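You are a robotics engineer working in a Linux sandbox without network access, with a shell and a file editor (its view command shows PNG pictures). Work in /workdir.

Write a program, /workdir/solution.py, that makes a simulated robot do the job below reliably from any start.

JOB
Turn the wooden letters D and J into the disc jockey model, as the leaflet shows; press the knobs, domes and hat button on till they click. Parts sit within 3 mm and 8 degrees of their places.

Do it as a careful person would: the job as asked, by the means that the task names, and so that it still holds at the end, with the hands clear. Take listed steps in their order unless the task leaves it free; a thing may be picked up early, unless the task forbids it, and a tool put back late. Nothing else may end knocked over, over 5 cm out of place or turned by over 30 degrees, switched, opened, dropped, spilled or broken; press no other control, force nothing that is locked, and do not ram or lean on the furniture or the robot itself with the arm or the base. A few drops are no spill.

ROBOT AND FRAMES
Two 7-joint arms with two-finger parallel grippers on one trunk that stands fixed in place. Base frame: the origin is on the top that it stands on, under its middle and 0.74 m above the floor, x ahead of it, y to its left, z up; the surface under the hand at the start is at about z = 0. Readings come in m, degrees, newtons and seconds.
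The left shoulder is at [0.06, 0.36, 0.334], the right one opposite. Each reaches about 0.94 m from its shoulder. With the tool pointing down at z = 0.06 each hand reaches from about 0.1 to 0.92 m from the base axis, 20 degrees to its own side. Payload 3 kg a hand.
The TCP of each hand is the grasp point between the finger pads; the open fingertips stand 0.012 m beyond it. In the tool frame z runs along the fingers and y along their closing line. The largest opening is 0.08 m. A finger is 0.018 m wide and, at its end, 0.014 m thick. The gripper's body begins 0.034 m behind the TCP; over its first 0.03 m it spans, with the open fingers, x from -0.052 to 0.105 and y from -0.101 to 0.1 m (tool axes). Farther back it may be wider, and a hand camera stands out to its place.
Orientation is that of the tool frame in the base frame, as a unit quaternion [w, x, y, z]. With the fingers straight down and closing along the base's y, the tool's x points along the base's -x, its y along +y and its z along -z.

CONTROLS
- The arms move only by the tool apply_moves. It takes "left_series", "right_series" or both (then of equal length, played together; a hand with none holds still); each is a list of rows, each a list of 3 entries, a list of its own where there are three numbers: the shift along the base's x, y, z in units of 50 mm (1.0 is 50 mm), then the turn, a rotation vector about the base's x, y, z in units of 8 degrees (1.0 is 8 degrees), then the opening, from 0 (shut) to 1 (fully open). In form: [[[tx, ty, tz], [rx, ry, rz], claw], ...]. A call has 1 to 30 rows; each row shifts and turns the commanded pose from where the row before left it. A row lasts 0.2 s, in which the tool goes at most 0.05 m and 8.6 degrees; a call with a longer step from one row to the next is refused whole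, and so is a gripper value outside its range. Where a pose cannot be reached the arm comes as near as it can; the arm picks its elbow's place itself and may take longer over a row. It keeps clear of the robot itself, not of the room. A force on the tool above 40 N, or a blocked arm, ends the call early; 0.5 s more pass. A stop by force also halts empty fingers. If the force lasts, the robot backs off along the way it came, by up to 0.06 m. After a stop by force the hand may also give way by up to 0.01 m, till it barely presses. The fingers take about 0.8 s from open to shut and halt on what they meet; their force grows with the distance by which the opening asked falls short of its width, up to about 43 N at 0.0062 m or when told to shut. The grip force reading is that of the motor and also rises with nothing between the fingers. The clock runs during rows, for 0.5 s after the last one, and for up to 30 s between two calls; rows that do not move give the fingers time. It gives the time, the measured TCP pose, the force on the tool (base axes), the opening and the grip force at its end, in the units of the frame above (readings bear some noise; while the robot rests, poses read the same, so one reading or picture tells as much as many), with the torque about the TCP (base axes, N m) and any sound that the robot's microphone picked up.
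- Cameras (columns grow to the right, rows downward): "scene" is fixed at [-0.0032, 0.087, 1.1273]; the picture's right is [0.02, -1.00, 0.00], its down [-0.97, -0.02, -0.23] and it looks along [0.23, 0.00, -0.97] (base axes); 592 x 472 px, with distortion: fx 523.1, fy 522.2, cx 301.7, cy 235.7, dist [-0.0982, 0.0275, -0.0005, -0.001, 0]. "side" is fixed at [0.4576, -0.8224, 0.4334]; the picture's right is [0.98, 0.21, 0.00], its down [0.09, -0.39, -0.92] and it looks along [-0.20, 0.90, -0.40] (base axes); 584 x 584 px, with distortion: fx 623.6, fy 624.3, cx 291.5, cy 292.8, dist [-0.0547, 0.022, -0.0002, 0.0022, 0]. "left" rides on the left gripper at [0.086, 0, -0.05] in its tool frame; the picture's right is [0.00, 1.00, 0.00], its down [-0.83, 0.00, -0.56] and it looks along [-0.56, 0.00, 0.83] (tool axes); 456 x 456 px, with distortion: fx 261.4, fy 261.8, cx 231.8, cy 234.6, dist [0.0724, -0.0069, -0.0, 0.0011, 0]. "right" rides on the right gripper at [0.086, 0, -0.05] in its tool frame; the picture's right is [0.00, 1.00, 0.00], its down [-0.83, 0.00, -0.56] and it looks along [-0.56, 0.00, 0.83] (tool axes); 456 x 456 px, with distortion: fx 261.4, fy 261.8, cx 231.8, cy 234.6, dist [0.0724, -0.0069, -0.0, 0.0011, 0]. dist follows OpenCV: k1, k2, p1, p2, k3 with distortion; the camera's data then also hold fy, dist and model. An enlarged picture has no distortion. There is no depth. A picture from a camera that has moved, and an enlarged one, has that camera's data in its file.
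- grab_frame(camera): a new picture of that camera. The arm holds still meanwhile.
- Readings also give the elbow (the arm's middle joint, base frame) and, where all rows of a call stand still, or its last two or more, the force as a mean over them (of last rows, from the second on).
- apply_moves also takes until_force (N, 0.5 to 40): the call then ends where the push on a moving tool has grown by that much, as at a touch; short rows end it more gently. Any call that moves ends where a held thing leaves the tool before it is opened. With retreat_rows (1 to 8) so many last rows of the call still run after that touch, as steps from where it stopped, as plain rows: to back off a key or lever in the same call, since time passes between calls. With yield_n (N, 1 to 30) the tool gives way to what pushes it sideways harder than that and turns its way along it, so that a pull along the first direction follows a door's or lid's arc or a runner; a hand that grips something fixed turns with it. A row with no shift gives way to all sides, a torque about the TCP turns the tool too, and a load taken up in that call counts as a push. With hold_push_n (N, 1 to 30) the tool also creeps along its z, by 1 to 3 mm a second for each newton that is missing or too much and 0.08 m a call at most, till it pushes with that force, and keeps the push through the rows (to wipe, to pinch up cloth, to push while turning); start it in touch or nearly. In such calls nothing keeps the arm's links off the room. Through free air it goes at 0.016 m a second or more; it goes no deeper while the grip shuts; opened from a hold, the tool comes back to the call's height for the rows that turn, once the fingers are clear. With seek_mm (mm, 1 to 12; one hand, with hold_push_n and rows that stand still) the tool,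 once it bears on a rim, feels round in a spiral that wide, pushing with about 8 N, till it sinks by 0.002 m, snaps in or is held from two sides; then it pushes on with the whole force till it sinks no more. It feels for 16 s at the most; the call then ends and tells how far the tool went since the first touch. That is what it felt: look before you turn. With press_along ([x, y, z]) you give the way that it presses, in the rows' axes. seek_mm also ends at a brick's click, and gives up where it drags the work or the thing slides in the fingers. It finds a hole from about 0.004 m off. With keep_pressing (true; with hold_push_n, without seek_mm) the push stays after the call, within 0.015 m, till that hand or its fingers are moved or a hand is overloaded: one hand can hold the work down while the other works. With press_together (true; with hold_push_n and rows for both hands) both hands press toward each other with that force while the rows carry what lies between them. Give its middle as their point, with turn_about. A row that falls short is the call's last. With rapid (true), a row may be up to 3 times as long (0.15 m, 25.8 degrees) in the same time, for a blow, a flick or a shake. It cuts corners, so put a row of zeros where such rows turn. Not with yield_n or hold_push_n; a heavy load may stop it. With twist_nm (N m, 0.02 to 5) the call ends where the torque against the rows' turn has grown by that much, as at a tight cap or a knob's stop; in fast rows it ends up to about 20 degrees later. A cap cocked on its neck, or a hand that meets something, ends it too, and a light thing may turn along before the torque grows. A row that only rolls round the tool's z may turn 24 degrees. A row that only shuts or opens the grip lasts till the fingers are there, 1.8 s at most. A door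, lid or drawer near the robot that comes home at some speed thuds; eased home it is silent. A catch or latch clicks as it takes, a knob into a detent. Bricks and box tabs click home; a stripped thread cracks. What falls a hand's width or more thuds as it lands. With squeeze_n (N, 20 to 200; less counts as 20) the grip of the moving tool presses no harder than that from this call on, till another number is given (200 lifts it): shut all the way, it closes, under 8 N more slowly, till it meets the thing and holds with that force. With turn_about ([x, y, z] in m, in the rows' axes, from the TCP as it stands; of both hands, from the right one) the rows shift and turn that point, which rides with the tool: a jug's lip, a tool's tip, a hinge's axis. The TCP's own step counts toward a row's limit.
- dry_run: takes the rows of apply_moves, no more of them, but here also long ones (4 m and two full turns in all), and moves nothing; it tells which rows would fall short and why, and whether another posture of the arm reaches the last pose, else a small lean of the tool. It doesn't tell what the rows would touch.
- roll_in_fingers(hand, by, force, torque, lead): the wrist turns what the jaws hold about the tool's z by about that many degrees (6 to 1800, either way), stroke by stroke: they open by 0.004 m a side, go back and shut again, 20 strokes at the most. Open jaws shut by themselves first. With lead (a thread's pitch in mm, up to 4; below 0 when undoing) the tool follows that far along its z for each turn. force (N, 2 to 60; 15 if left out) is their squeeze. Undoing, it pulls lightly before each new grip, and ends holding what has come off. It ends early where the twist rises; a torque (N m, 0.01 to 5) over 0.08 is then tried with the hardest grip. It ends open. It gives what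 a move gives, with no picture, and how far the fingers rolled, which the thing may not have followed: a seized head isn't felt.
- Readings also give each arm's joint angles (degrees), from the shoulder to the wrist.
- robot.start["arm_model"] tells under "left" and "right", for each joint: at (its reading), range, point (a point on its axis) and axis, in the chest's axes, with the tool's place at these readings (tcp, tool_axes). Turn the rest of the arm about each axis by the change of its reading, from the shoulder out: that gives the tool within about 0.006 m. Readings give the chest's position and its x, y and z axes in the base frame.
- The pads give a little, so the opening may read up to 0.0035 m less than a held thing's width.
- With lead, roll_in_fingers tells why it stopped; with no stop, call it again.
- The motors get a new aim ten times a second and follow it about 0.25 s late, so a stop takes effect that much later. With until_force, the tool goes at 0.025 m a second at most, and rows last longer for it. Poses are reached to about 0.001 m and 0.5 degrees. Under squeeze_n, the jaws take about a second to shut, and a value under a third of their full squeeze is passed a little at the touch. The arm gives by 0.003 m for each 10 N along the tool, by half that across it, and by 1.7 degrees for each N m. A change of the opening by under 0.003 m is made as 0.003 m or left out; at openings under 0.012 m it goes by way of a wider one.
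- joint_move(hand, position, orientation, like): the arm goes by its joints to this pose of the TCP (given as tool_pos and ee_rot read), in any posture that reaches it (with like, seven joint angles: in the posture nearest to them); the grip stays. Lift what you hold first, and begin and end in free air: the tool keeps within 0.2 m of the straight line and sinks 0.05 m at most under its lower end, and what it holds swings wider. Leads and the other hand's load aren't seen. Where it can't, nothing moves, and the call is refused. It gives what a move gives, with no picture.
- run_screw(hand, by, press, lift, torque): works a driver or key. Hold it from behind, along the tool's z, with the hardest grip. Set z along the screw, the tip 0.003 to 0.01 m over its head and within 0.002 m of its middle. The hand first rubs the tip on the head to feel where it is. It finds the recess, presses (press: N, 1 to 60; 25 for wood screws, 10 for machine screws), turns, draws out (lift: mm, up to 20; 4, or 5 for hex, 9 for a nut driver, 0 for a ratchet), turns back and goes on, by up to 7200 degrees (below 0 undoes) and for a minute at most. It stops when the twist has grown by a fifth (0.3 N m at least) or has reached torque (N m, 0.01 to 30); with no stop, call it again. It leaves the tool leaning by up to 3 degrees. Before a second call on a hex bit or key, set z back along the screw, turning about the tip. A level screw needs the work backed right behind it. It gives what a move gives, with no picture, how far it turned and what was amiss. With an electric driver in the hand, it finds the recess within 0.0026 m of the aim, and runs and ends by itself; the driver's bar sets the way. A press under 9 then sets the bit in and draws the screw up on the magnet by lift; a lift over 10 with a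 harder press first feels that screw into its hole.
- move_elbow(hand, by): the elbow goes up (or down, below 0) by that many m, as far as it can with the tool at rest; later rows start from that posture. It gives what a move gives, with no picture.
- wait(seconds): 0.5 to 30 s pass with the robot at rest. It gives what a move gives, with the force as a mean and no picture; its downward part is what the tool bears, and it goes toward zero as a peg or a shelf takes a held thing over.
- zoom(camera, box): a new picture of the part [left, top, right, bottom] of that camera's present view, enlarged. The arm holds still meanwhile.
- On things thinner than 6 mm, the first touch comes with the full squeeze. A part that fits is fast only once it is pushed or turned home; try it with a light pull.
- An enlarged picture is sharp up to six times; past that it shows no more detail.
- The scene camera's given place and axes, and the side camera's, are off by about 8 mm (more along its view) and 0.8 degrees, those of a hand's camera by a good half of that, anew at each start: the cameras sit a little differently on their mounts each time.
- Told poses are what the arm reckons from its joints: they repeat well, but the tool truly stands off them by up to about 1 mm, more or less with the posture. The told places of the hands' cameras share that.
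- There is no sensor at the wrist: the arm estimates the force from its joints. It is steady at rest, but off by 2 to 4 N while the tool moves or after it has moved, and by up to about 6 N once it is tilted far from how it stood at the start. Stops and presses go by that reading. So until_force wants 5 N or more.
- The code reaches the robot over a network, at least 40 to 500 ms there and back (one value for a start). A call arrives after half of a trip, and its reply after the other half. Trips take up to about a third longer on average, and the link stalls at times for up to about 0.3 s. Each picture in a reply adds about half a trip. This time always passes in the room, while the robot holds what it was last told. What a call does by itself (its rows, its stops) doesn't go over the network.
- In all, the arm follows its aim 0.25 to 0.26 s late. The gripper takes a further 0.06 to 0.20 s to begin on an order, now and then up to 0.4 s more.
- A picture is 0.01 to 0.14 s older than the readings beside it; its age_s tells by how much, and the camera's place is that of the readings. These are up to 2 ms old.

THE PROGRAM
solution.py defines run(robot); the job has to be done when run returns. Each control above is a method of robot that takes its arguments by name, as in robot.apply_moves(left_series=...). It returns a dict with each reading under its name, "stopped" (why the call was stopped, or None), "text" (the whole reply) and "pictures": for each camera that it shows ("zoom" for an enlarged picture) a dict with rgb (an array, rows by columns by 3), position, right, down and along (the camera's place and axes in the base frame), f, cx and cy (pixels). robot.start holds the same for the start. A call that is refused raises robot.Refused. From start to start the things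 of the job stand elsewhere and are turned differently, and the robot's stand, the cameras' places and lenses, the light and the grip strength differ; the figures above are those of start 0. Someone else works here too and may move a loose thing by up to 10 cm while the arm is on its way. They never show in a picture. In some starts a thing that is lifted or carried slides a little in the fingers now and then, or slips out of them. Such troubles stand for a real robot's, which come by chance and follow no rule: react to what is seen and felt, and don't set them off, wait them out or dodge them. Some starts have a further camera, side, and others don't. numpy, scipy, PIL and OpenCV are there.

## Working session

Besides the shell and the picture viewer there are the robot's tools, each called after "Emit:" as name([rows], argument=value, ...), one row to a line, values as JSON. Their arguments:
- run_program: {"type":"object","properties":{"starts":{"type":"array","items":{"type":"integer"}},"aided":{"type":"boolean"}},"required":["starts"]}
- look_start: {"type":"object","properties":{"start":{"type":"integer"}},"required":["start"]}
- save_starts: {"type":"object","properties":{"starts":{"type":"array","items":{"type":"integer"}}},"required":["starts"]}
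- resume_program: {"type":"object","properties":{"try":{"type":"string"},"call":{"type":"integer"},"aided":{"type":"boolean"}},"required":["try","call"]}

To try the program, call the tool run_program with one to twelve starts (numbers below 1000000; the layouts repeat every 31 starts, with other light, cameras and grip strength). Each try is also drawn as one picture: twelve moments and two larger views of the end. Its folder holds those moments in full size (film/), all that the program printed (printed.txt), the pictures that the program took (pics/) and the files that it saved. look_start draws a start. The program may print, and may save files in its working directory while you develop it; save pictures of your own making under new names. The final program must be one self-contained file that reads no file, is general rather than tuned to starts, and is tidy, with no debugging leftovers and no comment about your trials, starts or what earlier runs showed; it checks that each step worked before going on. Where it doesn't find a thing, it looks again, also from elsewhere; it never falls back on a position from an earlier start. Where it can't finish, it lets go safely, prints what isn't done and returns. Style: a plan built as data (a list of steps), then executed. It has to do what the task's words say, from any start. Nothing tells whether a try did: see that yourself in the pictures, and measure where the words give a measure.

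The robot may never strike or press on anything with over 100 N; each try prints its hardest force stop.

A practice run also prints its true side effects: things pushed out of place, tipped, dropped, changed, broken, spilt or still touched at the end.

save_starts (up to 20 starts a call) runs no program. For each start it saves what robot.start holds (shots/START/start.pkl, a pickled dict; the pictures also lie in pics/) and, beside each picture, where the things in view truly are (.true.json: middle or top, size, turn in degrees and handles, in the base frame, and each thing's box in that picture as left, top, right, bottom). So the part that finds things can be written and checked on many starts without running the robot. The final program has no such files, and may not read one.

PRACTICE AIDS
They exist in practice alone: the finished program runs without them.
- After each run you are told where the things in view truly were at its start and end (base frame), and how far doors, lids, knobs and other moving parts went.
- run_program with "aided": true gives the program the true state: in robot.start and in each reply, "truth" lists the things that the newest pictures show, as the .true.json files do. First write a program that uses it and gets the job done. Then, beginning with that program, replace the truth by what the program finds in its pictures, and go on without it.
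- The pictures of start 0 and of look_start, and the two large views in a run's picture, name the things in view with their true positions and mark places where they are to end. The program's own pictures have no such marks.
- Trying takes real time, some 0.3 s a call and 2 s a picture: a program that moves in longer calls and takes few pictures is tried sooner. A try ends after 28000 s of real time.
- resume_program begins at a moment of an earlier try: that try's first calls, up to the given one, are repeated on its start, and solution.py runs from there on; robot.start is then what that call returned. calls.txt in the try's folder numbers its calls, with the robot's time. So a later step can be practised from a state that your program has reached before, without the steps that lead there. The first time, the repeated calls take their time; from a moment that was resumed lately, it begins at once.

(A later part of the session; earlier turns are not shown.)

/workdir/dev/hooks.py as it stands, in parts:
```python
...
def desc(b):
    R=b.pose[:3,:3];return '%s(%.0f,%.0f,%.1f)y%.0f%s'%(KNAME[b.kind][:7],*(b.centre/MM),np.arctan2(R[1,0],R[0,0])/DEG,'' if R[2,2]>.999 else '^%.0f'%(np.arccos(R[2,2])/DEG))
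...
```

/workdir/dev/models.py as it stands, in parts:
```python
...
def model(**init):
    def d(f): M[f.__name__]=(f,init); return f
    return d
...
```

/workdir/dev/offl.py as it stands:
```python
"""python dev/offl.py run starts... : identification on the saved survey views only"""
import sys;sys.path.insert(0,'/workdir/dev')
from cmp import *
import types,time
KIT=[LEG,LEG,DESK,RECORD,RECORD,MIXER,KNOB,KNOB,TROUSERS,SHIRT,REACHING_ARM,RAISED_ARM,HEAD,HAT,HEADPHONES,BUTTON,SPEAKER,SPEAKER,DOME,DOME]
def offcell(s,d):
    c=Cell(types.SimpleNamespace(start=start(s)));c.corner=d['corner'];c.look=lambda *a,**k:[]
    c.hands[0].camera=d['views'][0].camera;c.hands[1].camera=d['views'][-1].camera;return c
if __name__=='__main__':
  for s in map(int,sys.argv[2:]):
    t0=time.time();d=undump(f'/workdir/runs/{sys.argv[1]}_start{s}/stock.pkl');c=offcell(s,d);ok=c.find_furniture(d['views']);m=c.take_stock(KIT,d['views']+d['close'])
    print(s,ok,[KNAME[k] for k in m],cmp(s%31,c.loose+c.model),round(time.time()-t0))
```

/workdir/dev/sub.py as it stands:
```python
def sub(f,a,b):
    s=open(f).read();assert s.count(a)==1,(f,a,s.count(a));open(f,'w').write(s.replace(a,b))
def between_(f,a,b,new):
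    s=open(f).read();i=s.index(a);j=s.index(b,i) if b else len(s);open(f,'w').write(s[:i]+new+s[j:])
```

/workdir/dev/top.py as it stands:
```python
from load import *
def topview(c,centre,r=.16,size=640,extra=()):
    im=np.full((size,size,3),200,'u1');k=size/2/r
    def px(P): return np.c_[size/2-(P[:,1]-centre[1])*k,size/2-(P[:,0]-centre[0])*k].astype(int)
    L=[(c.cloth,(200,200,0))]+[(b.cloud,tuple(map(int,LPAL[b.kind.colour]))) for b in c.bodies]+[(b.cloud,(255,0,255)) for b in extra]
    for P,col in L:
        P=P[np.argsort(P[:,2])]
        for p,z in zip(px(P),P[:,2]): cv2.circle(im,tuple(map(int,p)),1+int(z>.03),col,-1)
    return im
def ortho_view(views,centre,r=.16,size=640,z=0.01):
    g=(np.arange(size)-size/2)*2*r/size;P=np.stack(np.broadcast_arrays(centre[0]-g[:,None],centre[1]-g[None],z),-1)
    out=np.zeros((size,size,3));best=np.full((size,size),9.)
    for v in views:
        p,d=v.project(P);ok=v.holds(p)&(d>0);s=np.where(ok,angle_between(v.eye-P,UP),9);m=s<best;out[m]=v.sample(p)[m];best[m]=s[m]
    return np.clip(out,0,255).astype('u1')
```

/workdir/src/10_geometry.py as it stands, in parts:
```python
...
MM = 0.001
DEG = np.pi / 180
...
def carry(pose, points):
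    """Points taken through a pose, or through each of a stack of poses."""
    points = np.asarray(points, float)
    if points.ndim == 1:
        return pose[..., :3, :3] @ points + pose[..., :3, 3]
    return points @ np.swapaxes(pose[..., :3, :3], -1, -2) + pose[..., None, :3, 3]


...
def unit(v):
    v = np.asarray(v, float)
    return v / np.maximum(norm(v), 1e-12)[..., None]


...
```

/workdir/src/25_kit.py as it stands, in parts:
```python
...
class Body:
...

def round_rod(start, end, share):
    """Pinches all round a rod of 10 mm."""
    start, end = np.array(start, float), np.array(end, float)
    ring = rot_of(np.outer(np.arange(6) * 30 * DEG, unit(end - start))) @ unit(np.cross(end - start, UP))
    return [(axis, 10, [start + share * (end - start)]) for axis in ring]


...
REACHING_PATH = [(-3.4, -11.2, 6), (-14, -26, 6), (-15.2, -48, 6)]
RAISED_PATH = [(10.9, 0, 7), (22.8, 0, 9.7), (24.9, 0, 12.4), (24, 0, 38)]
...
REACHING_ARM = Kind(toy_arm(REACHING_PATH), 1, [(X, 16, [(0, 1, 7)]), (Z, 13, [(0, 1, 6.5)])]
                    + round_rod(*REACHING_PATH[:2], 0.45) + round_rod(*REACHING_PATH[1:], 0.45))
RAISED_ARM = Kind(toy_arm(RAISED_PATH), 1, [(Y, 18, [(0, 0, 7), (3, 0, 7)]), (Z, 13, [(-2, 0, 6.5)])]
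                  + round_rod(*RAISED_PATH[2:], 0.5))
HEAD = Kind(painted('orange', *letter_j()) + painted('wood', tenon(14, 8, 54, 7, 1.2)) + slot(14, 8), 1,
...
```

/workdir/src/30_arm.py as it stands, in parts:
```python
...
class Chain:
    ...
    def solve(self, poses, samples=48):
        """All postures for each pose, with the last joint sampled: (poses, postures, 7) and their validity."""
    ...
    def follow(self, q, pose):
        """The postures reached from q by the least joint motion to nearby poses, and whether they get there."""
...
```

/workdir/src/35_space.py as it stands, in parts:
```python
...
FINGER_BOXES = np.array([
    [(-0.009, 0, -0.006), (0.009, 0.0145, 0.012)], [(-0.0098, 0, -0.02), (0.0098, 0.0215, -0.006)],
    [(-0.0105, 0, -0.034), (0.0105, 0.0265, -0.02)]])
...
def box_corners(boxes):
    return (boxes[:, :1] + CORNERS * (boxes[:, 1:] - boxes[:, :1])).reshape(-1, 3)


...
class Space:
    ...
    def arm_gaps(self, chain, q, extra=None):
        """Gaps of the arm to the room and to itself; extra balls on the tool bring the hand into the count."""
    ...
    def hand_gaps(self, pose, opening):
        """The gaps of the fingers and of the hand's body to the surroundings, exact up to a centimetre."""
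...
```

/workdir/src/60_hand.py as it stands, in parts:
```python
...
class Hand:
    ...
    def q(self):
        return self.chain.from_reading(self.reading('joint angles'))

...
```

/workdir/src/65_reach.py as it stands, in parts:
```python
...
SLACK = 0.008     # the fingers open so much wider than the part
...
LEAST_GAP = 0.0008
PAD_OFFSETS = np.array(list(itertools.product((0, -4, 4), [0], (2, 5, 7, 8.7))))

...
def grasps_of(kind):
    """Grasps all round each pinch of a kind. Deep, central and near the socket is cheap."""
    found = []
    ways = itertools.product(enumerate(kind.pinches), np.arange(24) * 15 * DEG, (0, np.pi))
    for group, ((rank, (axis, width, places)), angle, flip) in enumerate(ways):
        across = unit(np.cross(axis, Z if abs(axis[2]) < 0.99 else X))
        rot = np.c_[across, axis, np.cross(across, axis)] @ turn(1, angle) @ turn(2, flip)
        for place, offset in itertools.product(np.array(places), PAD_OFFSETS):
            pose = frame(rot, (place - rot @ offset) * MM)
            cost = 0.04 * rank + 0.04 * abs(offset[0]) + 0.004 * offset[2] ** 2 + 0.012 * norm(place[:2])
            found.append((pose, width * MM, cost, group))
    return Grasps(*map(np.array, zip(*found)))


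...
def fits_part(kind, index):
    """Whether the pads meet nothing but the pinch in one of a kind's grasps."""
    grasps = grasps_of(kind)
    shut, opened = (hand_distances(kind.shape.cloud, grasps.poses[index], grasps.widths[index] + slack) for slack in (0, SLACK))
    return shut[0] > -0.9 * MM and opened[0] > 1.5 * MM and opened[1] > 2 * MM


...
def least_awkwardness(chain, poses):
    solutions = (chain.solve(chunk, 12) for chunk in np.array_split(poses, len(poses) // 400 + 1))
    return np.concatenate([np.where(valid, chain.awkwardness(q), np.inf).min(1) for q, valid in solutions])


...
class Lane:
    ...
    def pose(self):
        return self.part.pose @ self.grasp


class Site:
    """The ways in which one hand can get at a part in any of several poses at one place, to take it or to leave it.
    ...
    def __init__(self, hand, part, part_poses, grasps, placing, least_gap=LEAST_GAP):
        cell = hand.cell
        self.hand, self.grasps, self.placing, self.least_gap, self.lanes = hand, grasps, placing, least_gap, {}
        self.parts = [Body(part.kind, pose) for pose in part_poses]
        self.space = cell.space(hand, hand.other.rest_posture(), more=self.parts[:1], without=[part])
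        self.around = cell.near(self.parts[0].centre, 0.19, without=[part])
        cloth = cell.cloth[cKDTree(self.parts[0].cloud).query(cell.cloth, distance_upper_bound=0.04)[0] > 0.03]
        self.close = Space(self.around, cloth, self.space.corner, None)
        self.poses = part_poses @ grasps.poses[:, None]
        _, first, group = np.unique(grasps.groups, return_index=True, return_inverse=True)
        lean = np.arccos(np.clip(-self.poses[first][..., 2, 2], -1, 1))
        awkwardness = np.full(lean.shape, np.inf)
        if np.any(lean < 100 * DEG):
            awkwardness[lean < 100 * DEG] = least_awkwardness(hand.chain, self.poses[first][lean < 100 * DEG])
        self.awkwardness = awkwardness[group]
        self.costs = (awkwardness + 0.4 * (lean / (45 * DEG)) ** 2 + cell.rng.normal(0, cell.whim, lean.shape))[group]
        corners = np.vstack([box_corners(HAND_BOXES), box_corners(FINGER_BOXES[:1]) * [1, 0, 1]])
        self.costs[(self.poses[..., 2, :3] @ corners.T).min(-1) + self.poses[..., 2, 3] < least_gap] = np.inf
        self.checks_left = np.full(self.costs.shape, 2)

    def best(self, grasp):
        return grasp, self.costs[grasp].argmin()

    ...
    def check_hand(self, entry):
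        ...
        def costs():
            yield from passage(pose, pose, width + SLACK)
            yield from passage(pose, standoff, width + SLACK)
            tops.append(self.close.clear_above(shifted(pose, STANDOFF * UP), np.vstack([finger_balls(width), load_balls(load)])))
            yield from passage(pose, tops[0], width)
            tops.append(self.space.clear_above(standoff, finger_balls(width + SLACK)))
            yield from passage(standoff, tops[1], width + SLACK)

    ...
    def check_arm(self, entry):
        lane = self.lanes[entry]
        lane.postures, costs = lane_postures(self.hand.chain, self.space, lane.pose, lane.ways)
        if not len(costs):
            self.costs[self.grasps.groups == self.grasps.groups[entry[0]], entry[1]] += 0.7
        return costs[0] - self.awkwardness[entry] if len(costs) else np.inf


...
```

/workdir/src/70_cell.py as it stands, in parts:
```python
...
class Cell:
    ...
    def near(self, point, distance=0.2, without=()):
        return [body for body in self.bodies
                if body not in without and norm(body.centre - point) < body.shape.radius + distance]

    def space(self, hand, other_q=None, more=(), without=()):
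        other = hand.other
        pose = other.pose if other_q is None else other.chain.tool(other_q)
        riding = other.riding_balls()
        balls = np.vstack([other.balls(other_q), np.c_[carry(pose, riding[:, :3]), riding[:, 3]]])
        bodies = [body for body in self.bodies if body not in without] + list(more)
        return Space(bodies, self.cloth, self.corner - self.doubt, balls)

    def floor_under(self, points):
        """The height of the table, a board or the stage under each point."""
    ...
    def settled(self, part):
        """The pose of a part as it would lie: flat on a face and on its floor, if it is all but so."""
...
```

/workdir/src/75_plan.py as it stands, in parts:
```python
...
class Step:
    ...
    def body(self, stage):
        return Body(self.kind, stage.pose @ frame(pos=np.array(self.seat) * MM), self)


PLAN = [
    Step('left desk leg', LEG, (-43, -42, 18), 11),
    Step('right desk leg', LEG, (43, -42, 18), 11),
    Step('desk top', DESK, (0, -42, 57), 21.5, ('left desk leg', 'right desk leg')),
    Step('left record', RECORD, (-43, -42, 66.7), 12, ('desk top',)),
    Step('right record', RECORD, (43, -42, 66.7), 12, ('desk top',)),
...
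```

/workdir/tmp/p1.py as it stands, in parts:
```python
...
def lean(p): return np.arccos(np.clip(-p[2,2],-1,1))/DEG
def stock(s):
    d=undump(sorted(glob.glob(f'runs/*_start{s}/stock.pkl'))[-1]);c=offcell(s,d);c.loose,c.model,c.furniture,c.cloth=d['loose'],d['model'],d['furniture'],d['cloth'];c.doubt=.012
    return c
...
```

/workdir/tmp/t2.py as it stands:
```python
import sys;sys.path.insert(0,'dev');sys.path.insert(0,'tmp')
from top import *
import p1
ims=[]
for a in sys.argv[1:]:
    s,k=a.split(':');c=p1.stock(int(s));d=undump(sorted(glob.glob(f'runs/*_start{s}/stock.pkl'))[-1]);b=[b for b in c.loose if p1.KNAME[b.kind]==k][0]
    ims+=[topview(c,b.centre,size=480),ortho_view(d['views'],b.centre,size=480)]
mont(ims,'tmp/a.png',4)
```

```bash
cd /workdir && kill -- -$(cat /tmp/bash_jobs.1000/bac605f50cba/pid); cat > /tmp/ed.py <<'EOF'
from sub import *
f='src/25_kit.py'
sub(f,'''np.arange(6) * 30 * DEG, unit(end - start))''','''np.array(degrees) * DEG, unit(end - start))''')
sub(f,'''def round_rod(start, end, share):
    """Pinches all round a rod of 10 mm."""''','''def round_rod(start, end, share, degrees):
    """Pinches on a rod of 10 mm, turned round it by so many degrees."""''')
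sub(f,'''+ round_rod(*REACHING_PATH[:2], 0.45) + round_rod(*REACHING_PATH[1:], 0.45))''','''+ round_rod(*REACHING_PATH[:2], 0.45, (0, 15, -15))
                    + round_rod(*REACHING_PATH[1:], 0.45, (0, 15, -15, 30, -30, 68, -72, 90)))''')
sub(f,'''+ round_rod(*RAISED_PATH[2:], 0.5))''','''+ round_rod(*RAISED_PATH[2:], 0.5, (0, 76, 104, 90, 60, 120, 30, 150)))''')
f='src/65_reach.py'
sub(f,"PAD_OFFSETS = np.array(list(itertools.product((0, -4, 4), [0], (2, 5, 7, 8.7))))","PAD_OFFSETS = np.array([*itertools.product((0, -4, 4), [0], (2, 5, 7, 8.7)), (-6.2, 0, 9), (6.2, 0, 9)])")
sub(f,"0.04 * abs(offset[0])","0.012 * offset[0] ** 2")
EOF
PYTHONPATH=dev python /tmp/ed.py
cat > tmp/p2.py <<'EOF'
import sys;sys.path.insert(0,'dev');sys.path.insert(0,'tmp')
import p1
from p1 import *
from collections import Counter
def diag(s,name,idx=0):
    c=stock(s)
    for st in PLAN:
        goal=st.body(c.model[0]);P=[b for b in c.loose if b.kind is st.kind]
        if st.name==name: break
        if P and st.kind is not [x for x in PLAN if x.name==name][0].kind: c.loose.remove(P[0])
        c.model.append(goal)
    for part in P:
        print(s,desc(part),'settled',desc(Body(part.kind,c.settled(part))));print('   near',[desc(b)[:24] for b in c.near(part.centre,.04,[part])]);G=grasps_of(st.kind)
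        for h in c.hands:
            t=Site(h,part,c.settled(part)@st.kind.symmetries,G,False);C=Counter();E=np.argwhere(np.isfinite(t.costs));E=[tuple(e) for e in E if fits_part(st.kind,e[0])]
            rng=np.random.default_rng(0);n=len(E);E=[E[i] for i in rng.permutation(n)[:250]];good=Counter()
            for e in E:
                gp=t.close.hand_gaps(t.poses[e],G.widths[e[0]]+SLACK)
                why='finger' if gp[0]<LEAST_GAP else 'body' if gp[1]<LEAST_GAP+.002 else 'way' if np.isinf(t.check_hand(e)) else 'arm' if np.isinf(t.check_arm(e)) else 'ok'
                C[why]+=1
                if why=='ok': good['w%.0f/%.0f'%(G.widths[e[0]]/MM,lean(t.poses[e]))]+=1
            print('   ',h.side,n,dict(C),dict(good))
for a in sys.argv[1:]:
    s,n=a.split(':');diag(int(s),n)
EOF
OMP_NUM_THREADS=1 python tmp/p2.py '0:left record' '0:reaching arm' '0:raised arm' '13:left record' '12:reaching arm' '27:left dome' '21:left speaker' '13:mixer' 2>&1 | cut -c1-260
```

```text
0 RECORD(164,525,3.9) yaw 160 up[-0.03 0.03 1.00] low -1.4 settled RECORD(164,525,4.5) yaw 27 up[-0.00 -0.00 1.00] low 0.0
   near ['BOARD(290,361,3.0) yaw -']
    left 714 {'ok': 29, 'arm': 201, 'way': 8, 'body': 12} {'w42/30': 5, 'w42/60': 6, 'w42/45': 6, 'w42/15': 12}
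    right 0 {} {}
0 RECORD(34,500,3.7) yaw 157 up[0.01 -0.02 1.00] low -1.3 settled RECORD(34,500,4.5) yaw 174 up[0.00 -0.00 1.00] low -0.0
   near ['FOOT(20,360,65.0) yaw 0 ']
    left 654 {'finger': 61, 'body': 110, 'ok': 7, 'arm': 72} {'w42/45': 6, 'w42/60': 1}
    right 28 {'body': 22, 'finger': 6} {}
0 REACHING_ARM(206,-285,11.9) yaw -90 up[0.00 0.01 1.00] low 5.3 settled REACHING_ARM(206,-285,12.5) yaw -90 up[0.00 0.00 1.00] low 6.0
   near ['PEG_BOARD(290,-199,43.0)', 'HEAD(233,-340,28.6) yaw ']
    left 307 {'finger': 225, 'body': 19, 'arm': 4, 'way': 2} {}
    right 270 {'finger': 221, 'arm': 10, 'way': 2, 'body': 17} {}
0 RAISED_ARM(486,-145,8.6) yaw -124 up[-0.19 0.98 0.01] low 0.2 settled RAISED_ARM(486,-145,8.4) yaw -124 up[-0.19 0.98 0.01] low 0.0
   near ['LEAFLET(565,80,131.1) ya', 'PEG_BOARD(290,-199,43.0)']
    left 135 {'finger': 131, 'way': 3, 'body': 1} {}
    right 135 {'finger': 131, 'way': 3, 'body': 1} {}
13 RECORD(46,495,3.8) yaw 66 up[0.02 0.02 1.00] low -1.3 settled RECORD(46,495,4.5) yaw -168 up[-0.00 0.00 1.00] low 0.0
   near ['FOOT(19,360,65.0) yaw 0 ']
    left 660 {'body': 77, 'finger': 112, 'arm': 59, 'ok': 2} {'w42/45': 2}
    right 34 {'finger': 12, 'body': 22} {}
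13 RECORD(233,364,10.2) yaw -148 up[-0.00 -0.01 1.00] low 5.5 settled RECORD(233,364,10.5) yaw -170 up[-0.00 -0.00 1.00] low 6.0
   near ['BOARD(340,361,3.0) yaw 0']
    left 2996 {'finger': 181, 'body': 34, 'arm': 33, 'ok': 2} {'w42/60': 1, 'w42/45': 1}
    right 2364 {'body': 31, 'finger': 189, 'arm': 28, 'ok': 2} {'w42/45': 1, 'w42/15': 1}
12 REACHING_ARM(214,-330,11.3) yaw 71 up[0.23 0.08 0.97] low 0.8 settled REACHING_ARM(214,-330,10.4) yaw 71 up[0.23 0.08 0.97] low 0.0
   near ['PEG_BOARD(288,-199,42.9)']
    left 188 {'arm': 8, 'body': 47, 'finger': 133} {}
    right 127 {'finger': 91, 'body': 26, 'arm': 10} {}
27 DOME(460,164,11.4) yaw 173 up[0.70 -0.70 -0.09] low -0.7 settled DOME(460,164,12.1) yaw 168 up[-0.00 -1.00 -0.09] low 0.0
   near ['LEAFLET(599,-3,131.1) ya', 'BOARD(341,312,3.0) yaw -', 'STAGE(357,20,13.7) yaw 9']
    left 800 {'finger': 176, 'body': 74} {}
    right 706 {'finger': 152, 'body': 98} {}
27 DOME(311,250,18.4) yaw -59 up[-0.01 0.01 1.00] low 6.2 settled DOME(311,250,18.0) yaw 147 up[0.00 -0.00 1.00] low 6.0
   near ['BOARD(341,312,3.0) yaw -']
    left 3940 {'ok': 73, 'finger': 135, 'body': 34, 'arm': 8} {'w24/15': 35, 'w24/30': 6, 'w24/0': 27, 'w24/45': 4, 'w24/60': 1}
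    right 3554 {'ok': 73, 'finger': 127, 'body': 35, 'arm': 15} {'w24/0': 37, 'w24/15': 25, 'w24/30': 11}
21 SPEAKER(466,-8,35.0) yaw -80 up[-0.00 0.00 1.00] low -0.1 settled SPEAKER(466,-8,35.0) yaw -80 up[-0.00 -0.00 1.00] low 0.0
   near ['LEAFLET(615,67,131.2) ya', 'STAGE(340,92,14.2) yaw -']
    left 861 {'body': 218, 'ok': 24, 'way': 7, 'finger': 1} {'w44/15': 12, 'w44/30': 9, 'w44/0': 2, 'w40/15': 1}
    right 852 {'body': 218, 'ok': 27, 'way': 4, 'finger': 1} {'w44/30': 8, 'w40/15': 2, 'w44/15': 8, 'w44/0': 9}
21 SPEAKER(421,475,41.1) yaw 104 up[0.00 -0.00 1.00] low 6.0 settled SPEAKER(421,475,41.0) yaw 104 up[0.00 -0.00 1.00] low 6.0
   near ['BOARD(340,361,3.0) yaw 0']
    left 898 {'ok': 163, 'arm': 65, 'finger': 8, 'way': 4, 'body': 10} {'w40/30': 19, 'w44/15': 28, 'w40/15': 25, 'w40/75': 8, 'w44/30': 27, 'w44/0': 10, 'w40/0': 9, 'w44/45': 9, 'w40/45': 19, 'w40/60': 9}
    right 0 {} {}
13 MIXER(440,394,16.7) yaw -27 up[-0.00 -0.00 1.00] low 6.2 settled MIXER(440,394,16.5) yaw -27 up[-0.00 -0.00 1.00] low 6.0
   near ['BOARD(340,361,3.0) yaw 0']
    left 874 {'finger': 157, 'body': 91, 'ok': 2} {'w48/60': 2}
    right 115 {'finger': 87, 'body': 28} {}
```

```bash
cd /workdir && cat > /tmp/ed.py <<'EOF'
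from sub import *
f='src/65_reach.py'
between_(f,'''        _, first, group = np.unique(grasps.groups''','''    def best(self, grasp):''','''        lean = np.arccos(np.clip(-self.poses[..., 2, 2], -1, 1))
        hopeful = self.in_the_open(lean < 100 * DEG)
        families = grasps.groups[:, None] * len(part_poses) + np.arange(len(part_poses))
        _, first, family = np.unique(families[hopeful], return_index=True, return_inverse=True)
        self.awkwardness = np.full(lean.shape, np.inf)
        if len(first):
            awkwardness = least_awkwardness(hand.chain, self.poses[hopeful][first])
            self.awkwardness[hopeful] = awkwardness[family]
        whims = cell.rng.normal(0, cell.whim, families.max() + 1)[families]
        self.costs = self.awkwardness + 0.4 * (lean / (45 * DEG)) ** 2 + whims
        self.checks_left = np.full(self.costs.shape, 2)

    def in_the_open(self, hopeful):
        """A quick sieve: those of the entries in which the hand is above its floor and its body above all else."""
        cell, origin = self.hand.cell, self.parts[0].centre - 0.3
        tops = np.zeros((150, 150))
        np.maximum.at(tops, tuple(np.clip((self.close.points - origin)[:, :2] / 0.004, 0, 149).astype(int).T), self.close.points[:, 2])
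        openings = np.broadcast_to(self.grasps.widths[:, None] + SLACK, hopeful.shape)
        for corner, side in itertools.product(box_corners(FINGER_BOXES[:1])[1::2], (1, -1)):
            poses = self.poses[hopeful]
            tips = carry(poses, corner * [1, side, 1]) + poses[:, :3, 1] * side * openings[hopeful, None] / 2
            hopeful[hopeful] = tips[:, 2] - cell.floor_under(tips) > self.least_gap
        for points in HAND_UNDERSIDE:
            points = carry(self.poses[hopeful], points)
            cells = np.moveaxis(((points - origin)[..., :2] / 0.004).astype(int), -1, 0)
            hopeful[hopeful] = np.all(points[..., 2] > tops[tuple(cells)] + self.least_gap + 2 * MM, -1)
        return hopeful

''')
sub(f,'''PAD_OFFSETS = ''','''HAND_UNDERSIDE = np.array([[(x, y, z) for y in np.linspace(-reach, reach, 21)] for x, z, reach in (
    (0.108, -0.042, 0.01), (0.016, -0.0335, 0.1), (-0.016, -0.0335, 0.1), (0.029, -0.055, 0.1), (-0.029, -0.055, 0.1))])
PAD_OFFSETS = ''')
EOF
PYTHONPATH=dev python /tmp/ed.py
OMP_NUM_THREADS=1 python tmp/p2.py  '0:reaching arm' '0:raised arm' '13:left record' '12:reaching arm' '27:left dome'  '13:mixer' 2>&1 | cut -c1-260
```

```text
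0 REACHING_ARM(206,-285,11.9) yaw -90 up[0.00 0.01 1.00] low 5.3 settled REACHING_ARM(206,-285,12.5) yaw -90 up[0.00 0.00 1.00] low 6.0
   near ['PEG_BOARD(290,-199,43.0)', 'HEAD(233,-340,28.6) yaw ']
    left 31 {'finger': 6, 'body': 13, 'arm': 10, 'way': 2} {}
    right 27 {'arm': 10, 'finger': 6, 'body': 9, 'way': 2} {}
0 RAISED_ARM(486,-145,8.6) yaw -124 up[-0.19 0.98 0.01] low 0.2 settled RAISED_ARM(486,-145,8.4) yaw -124 up[-0.19 0.98 0.01] low 0.0
   near ['LEAFLET(565,80,131.1) ya', 'PEG_BOARD(290,-199,43.0)']
    left 14 {'way': 3, 'body': 1, 'finger': 10} {}
    right 14 {'way': 3, 'body': 1, 'finger': 10} {}
13 RECORD(46,495,3.8) yaw 66 up[0.02 0.02 1.00] low -1.3 settled RECORD(46,495,4.5) yaw -168 up[-0.00 0.00 1.00] low 0.0
   near ['FOOT(19,360,65.0) yaw 0 ']
    left 250 {'arm': 136, 'body': 68, 'finger': 36, 'ok': 10} {'w42/45': 8, 'w42/60': 2}
    right 10 {'body': 10} {}
13 RECORD(233,364,10.2) yaw -148 up[-0.00 -0.01 1.00] low 5.5 settled RECORD(233,364,10.5) yaw -170 up[-0.00 -0.00 1.00] low 6.0
   near ['BOARD(340,361,3.0) yaw 0']
    left 658 {'arm': 147, 'body': 92, 'ok': 11} {'w42/45': 8, 'w42/30': 1, 'w42/60': 2}
    right 586 {'arm': 134, 'body': 103, 'ok': 10, 'way': 3} {'w42/45': 6, 'w42/30': 4}
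12 REACHING_ARM(214,-330,11.3) yaw 71 up[0.23 0.08 0.97] low 0.8 settled REACHING_ARM(214,-330,10.4) yaw 71 up[0.23 0.08 0.97] low 0.0
   near ['PEG_BOARD(288,-199,42.9)']
    left 19 {'body': 11, 'arm': 8} {}
    right 16 {'arm': 8, 'body': 8} {}
27 DOME(460,164,11.4) yaw 173 up[0.70 -0.70 -0.09] low -0.7 settled DOME(460,164,12.1) yaw 168 up[-0.00 -1.00 -0.09] low 0.0
   near ['LEAFLET(599,-3,131.1) ya', 'BOARD(341,312,3.0) yaw -', 'STAGE(357,20,13.7) yaw 9']
    left 14 {'body': 14} {}
    right 14 {'body': 14} {}
27 DOME(311,250,18.4) yaw -59 up[-0.01 0.01 1.00] low 6.2 settled DOME(311,250,18.0) yaw 147 up[0.00 -0.00 1.00] low 6.0
   near ['BOARD(341,312,3.0) yaw -']
    left 1736 {'ok': 171, 'arm': 21, 'body': 53, 'finger': 5} {'w24/0': 78, 'w24/30': 13, 'w24/15': 74, 'w24/60': 4, 'w24/45': 2}
    right 1572 {'ok': 160, 'arm': 31, 'body': 52, 'finger': 7} {'w24/15': 72, 'w24/0': 75, 'w24/30': 13}
13 MIXER(440,394,16.7) yaw -27 up[-0.00 -0.00 1.00] low 6.2 settled MIXER(440,394,16.5) yaw -27 up[-0.00 -0.00 1.00] low 6.0
   near ['BOARD(340,361,3.0) yaw 0']
    left 14 {'ok': 4, 'arm': 2, 'body': 8} {'w48/60': 4}
    right 0 {} {}
```

```bash
cd /workdir && python tmp/t2.py 13:MIXER 0:RAISED_ARM 27:DOME 0:REACHING_ARM
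```

```text
(no output)
```

View /workdir/tmp/a.png

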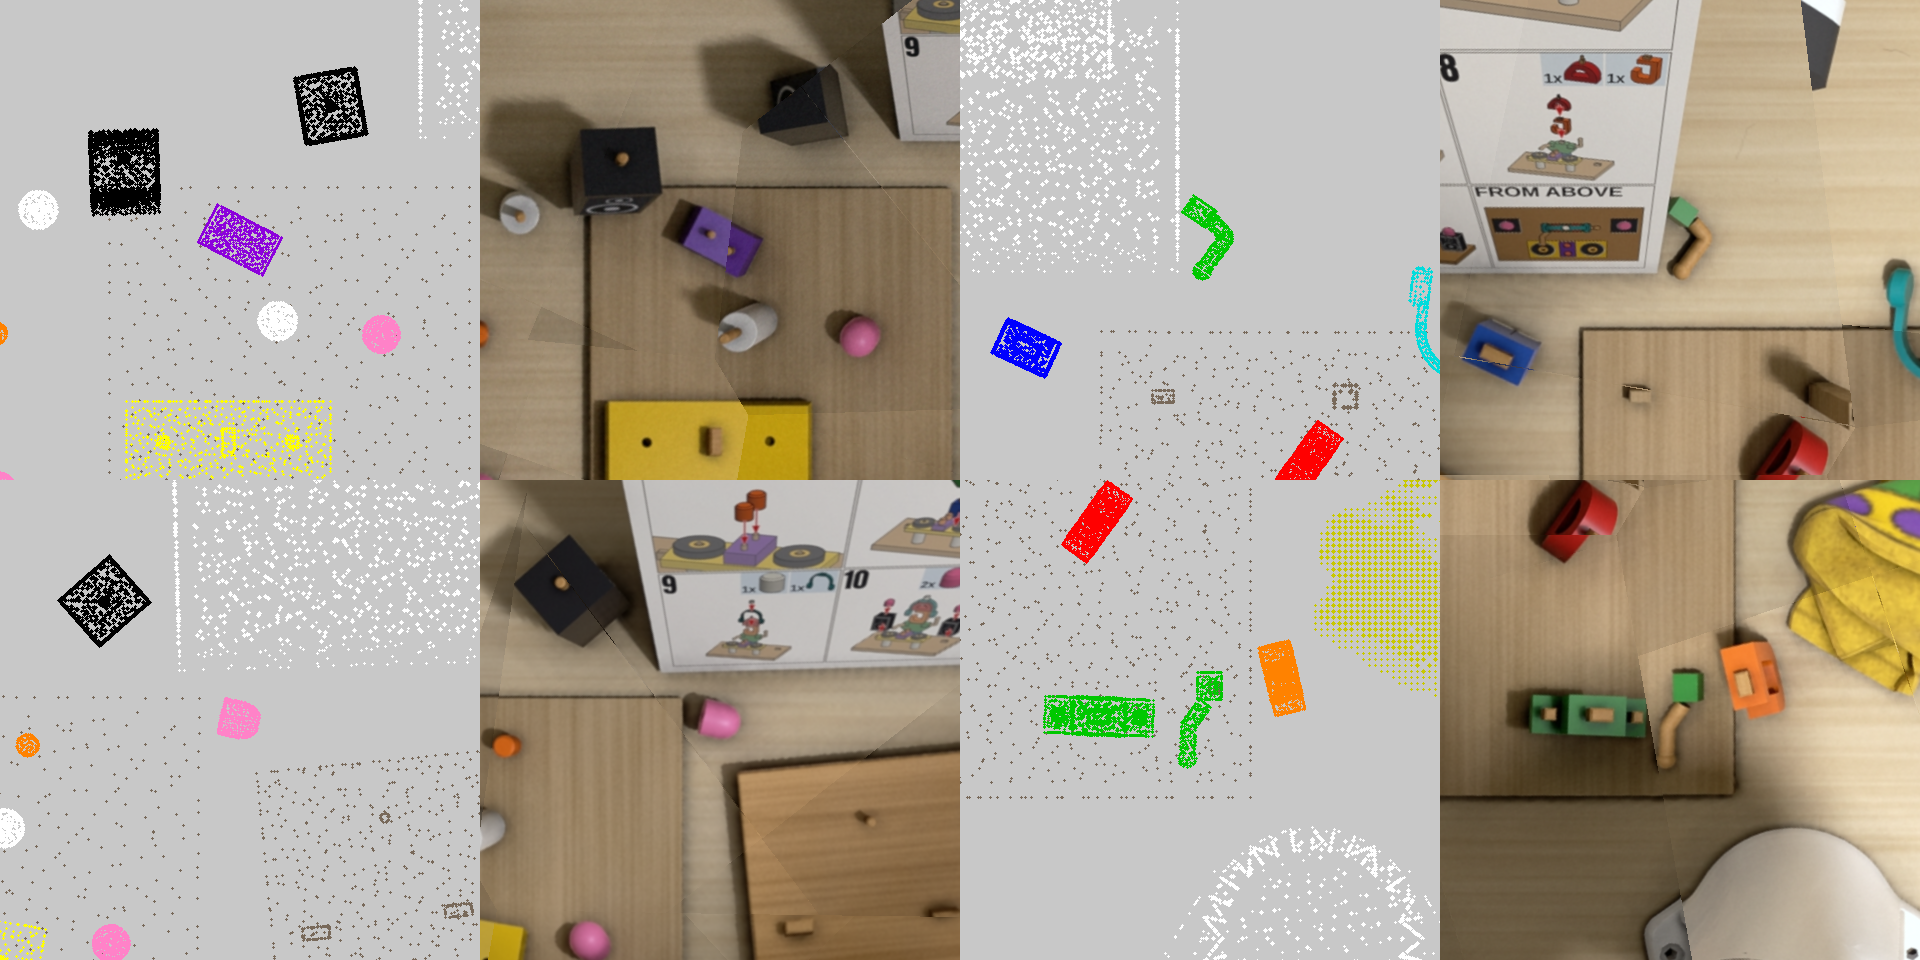

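```bash
cd /workdir && cat > tmp/p3.py <<'EOF'
import sys;sys.path.insert(0,'dev');sys.path.insert(0,'tmp')
from p1 import *
c=stock(0);part=[b for b in c.loose if b.kind is REACHING_ARM][0];c.loose=[part];G=grasps_of(part.kind)
for h in c.hands:
    t=Site(h,part,c.settled(part)@part.kind.symmetries,G,False);E=[tuple(e) for e in np.argwhere(np.isfinite(t.costs)) if fits_part(part.kind,e[0])];seen=set()
    for e in E:
        if G.groups[e[0]] in seen or np.isinf(t.check_hand(e)): continue
        seen.add(G.groups[e[0]]);L=t.lanes[e];q,v=h.chain.solve(L.pose[None],24);q=q[v];o,w=t.space.arm_gaps(h.chain,q);i=np.minimum(o,w).argmax()
        ok=np.minimum(o,w)>.006;r=[]
        if ok.any():
          for way in L.ways:
            here=q[ok];r.append('|')
            for p in [L.pose,*way]:
                here,f=h.chain.follow(here,p);oo,ww=t.space.arm_gaps(h.chain,here);j=np.argmax(np.minimum(oo,ww)-9*~f);r.append('%d:%.0f/%.0f'%(f.sum(),oo[j]/MM,ww[j]/MM))
        print(h.side,'w%.0f lean %.0f camdir %s'%(L.width/MM,lean(L.pose),L.pose[:2,0].round(1)),len(q),'best outer %.0f own %.0f'%(o[i]/MM,w[i]/MM),*r,'->',round(t.check_arm(e),2))
EOF
python tmp/p3.py
```

```text
left w16 lean 30 camdir [-0.9 -0. ] 9 best outer 59 own 147 | 9:59/147 9:93/138 9:56/142 | 9:59/147 9:66/145 9:32/141 -> -0.09
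left w16 lean 15 camdir [1. 0.] 12 best outer 53 own 154 | 8:53/157 8:63/145 8:49/151 | 8:53/157 8:51/153 8:38/148 -> -0.01
left w16 lean 15 camdir [-1. -0.] 8 best outer 59 own 155 | 6:59/155 6:63/154 6:25/151 | 6:59/155 6:51/154 6:11/151 -> 0.41
left w16 lean 0 camdir [1. 0.] 9 best outer 7 own 164 | 7:7/166 7:-9/164 7:-11/160 | 7:7/166 7:-12/155 7:-12/152 -> inf
left w16 lean 0 camdir [-1. -0.] 10 best outer 7 own 166 | 6:7/166 6:-9/163 6:-11/159 | 6:7/166 6:-12/159 6:-12/158 -> inf
left w16 lean 15 camdir [1. 0.] 10 best outer -26 own 175 -> inf
left w16 lean 30 camdir [0.9 0. ] 13 best outer -25 own 150 -> inf
left w10 lean 30 camdir [-0.7  0.5] 7 best outer 55 own 137 | 7:55/137 7:77/120 7:54/118 7:34/127 | 7:55/137 7:55/121 7:18/117 -> 0.14
left w10 lean 0 camdir [-1.  0.] 10 best outer -10 own 169 -> inf
left w10 lean 0 camdir [ 1. -0.] 7 best outer -10 own 169 -> inf
left w10 lean 15 camdir [-1.  0.] 8 best outer 32 own 160 | 6:32/158 6:29/157 6:10/149 | 6:32/158 6:17/157 6:-1/154 -> inf
left w10 lean 15 camdir [ 1. -0.] 10 best outer 34 own 158 | 8:34/160 8:29/152 8:15/149 | 8:34/160 8:17/153 8:5/152 -> inf
left w10 lean 30 camdir [-0.9  0. ] 8 best outer 61 own 151 | 8:61/151 8:77/142 8:34/145 | 8:61/151 8:51/144 7:13/143 -> 0.31
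left w10 lean 45 camdir [-0.7  0. ] 7 best outer 40 own 142 | 7:40/139 7:46/135 7:92/136 7:74/135 | 7:40/139 7:76/140 7:41/136 -> 0.02
right w16 lean 30 camdir [-0.9 -0. ] 15 best outer 59 own 50 | 9:59/50 9:121/69 7:181/66 | 9:59/50 0:142/54 2:197/47 -> inf
right w16 lean 15 camdir [1. 0.] 14 best outer 53 own 84 | 14:53/84 11:74/77 0:191/103 | 14:53/84 11:148/96 0:203/89 -> inf
right w16 lean 15 camdir [-1. -0.] 7 best outer 67 own 32 | 7:67/32 5:136/42 0:196/48 | 7:67/32 5:152/37 0:207/36 -> inf
right w16 lean 0 camdir [1. 0.] 12 best outer 100 own 66 | 12:100/66 5:140/71 1:200/-0 | 12:100/66 2:155/42 0:210/38 -> inf
right w16 lean 0 camdir [-1. -0.] 11 best outer 39 own 8 | 10:39/8 4:55/16 0:214/39 | 10:39/8 1:65/17 0:210/21 -> inf
right w16 lean 15 camdir [1. 0.] 6 best outer 41 own 20 | 1:41/20 0:48/4 0:165/-13 0:195/-42 | 1:41/20 0:152/7 0:207/-32 -> inf
right w10 lean 30 camdir [-0.7  0.5] 9 best outer 55 own 21 | 9:55/21 4:120/47 0:150/50 0:180/54 | 9:55/21 3:141/32 0:196/36 -> inf
right w10 lean 0 camdir [-1.  0.] 6 best outer 23 own 2 -> inf
right w10 lean 0 camdir [ 1. -0.] 10 best outer 48 own 27 | 10:48/27 4:139/30 0:145/43 0:199/15 | 10:48/27 0:154/33 0:209/26 -> inf
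right w10 lean 15 camdir [-1.  0.] 9 best outer 47 own 19 | 9:47/19 8:72/24 1:196/14 | 9:47/19 5:77/22 0:207/28 -> inf
right w10 lean 15 camdir [ 1. -0.] 15 best outer 92 own 39 | 15:92/39 14:131/59 2:191/51 | 15:92/39 13:147/50 0:202/47 -> inf
right w10 lean 30 camdir [-0.9  0. ] 7 best outer 43 own 31 | 5:62/31 0:120/49 0:180/56 | 5:62/31 0:141/35 0:196/44 -> inf
right w10 lean 45 camdir [-0.7  0. ] 17 best outer 40 own 53 | 15:40/53 15:46/79 15:123/80 15:153/80 | 15:40/53 15:120/57 15:175/64 -> 0.33
```

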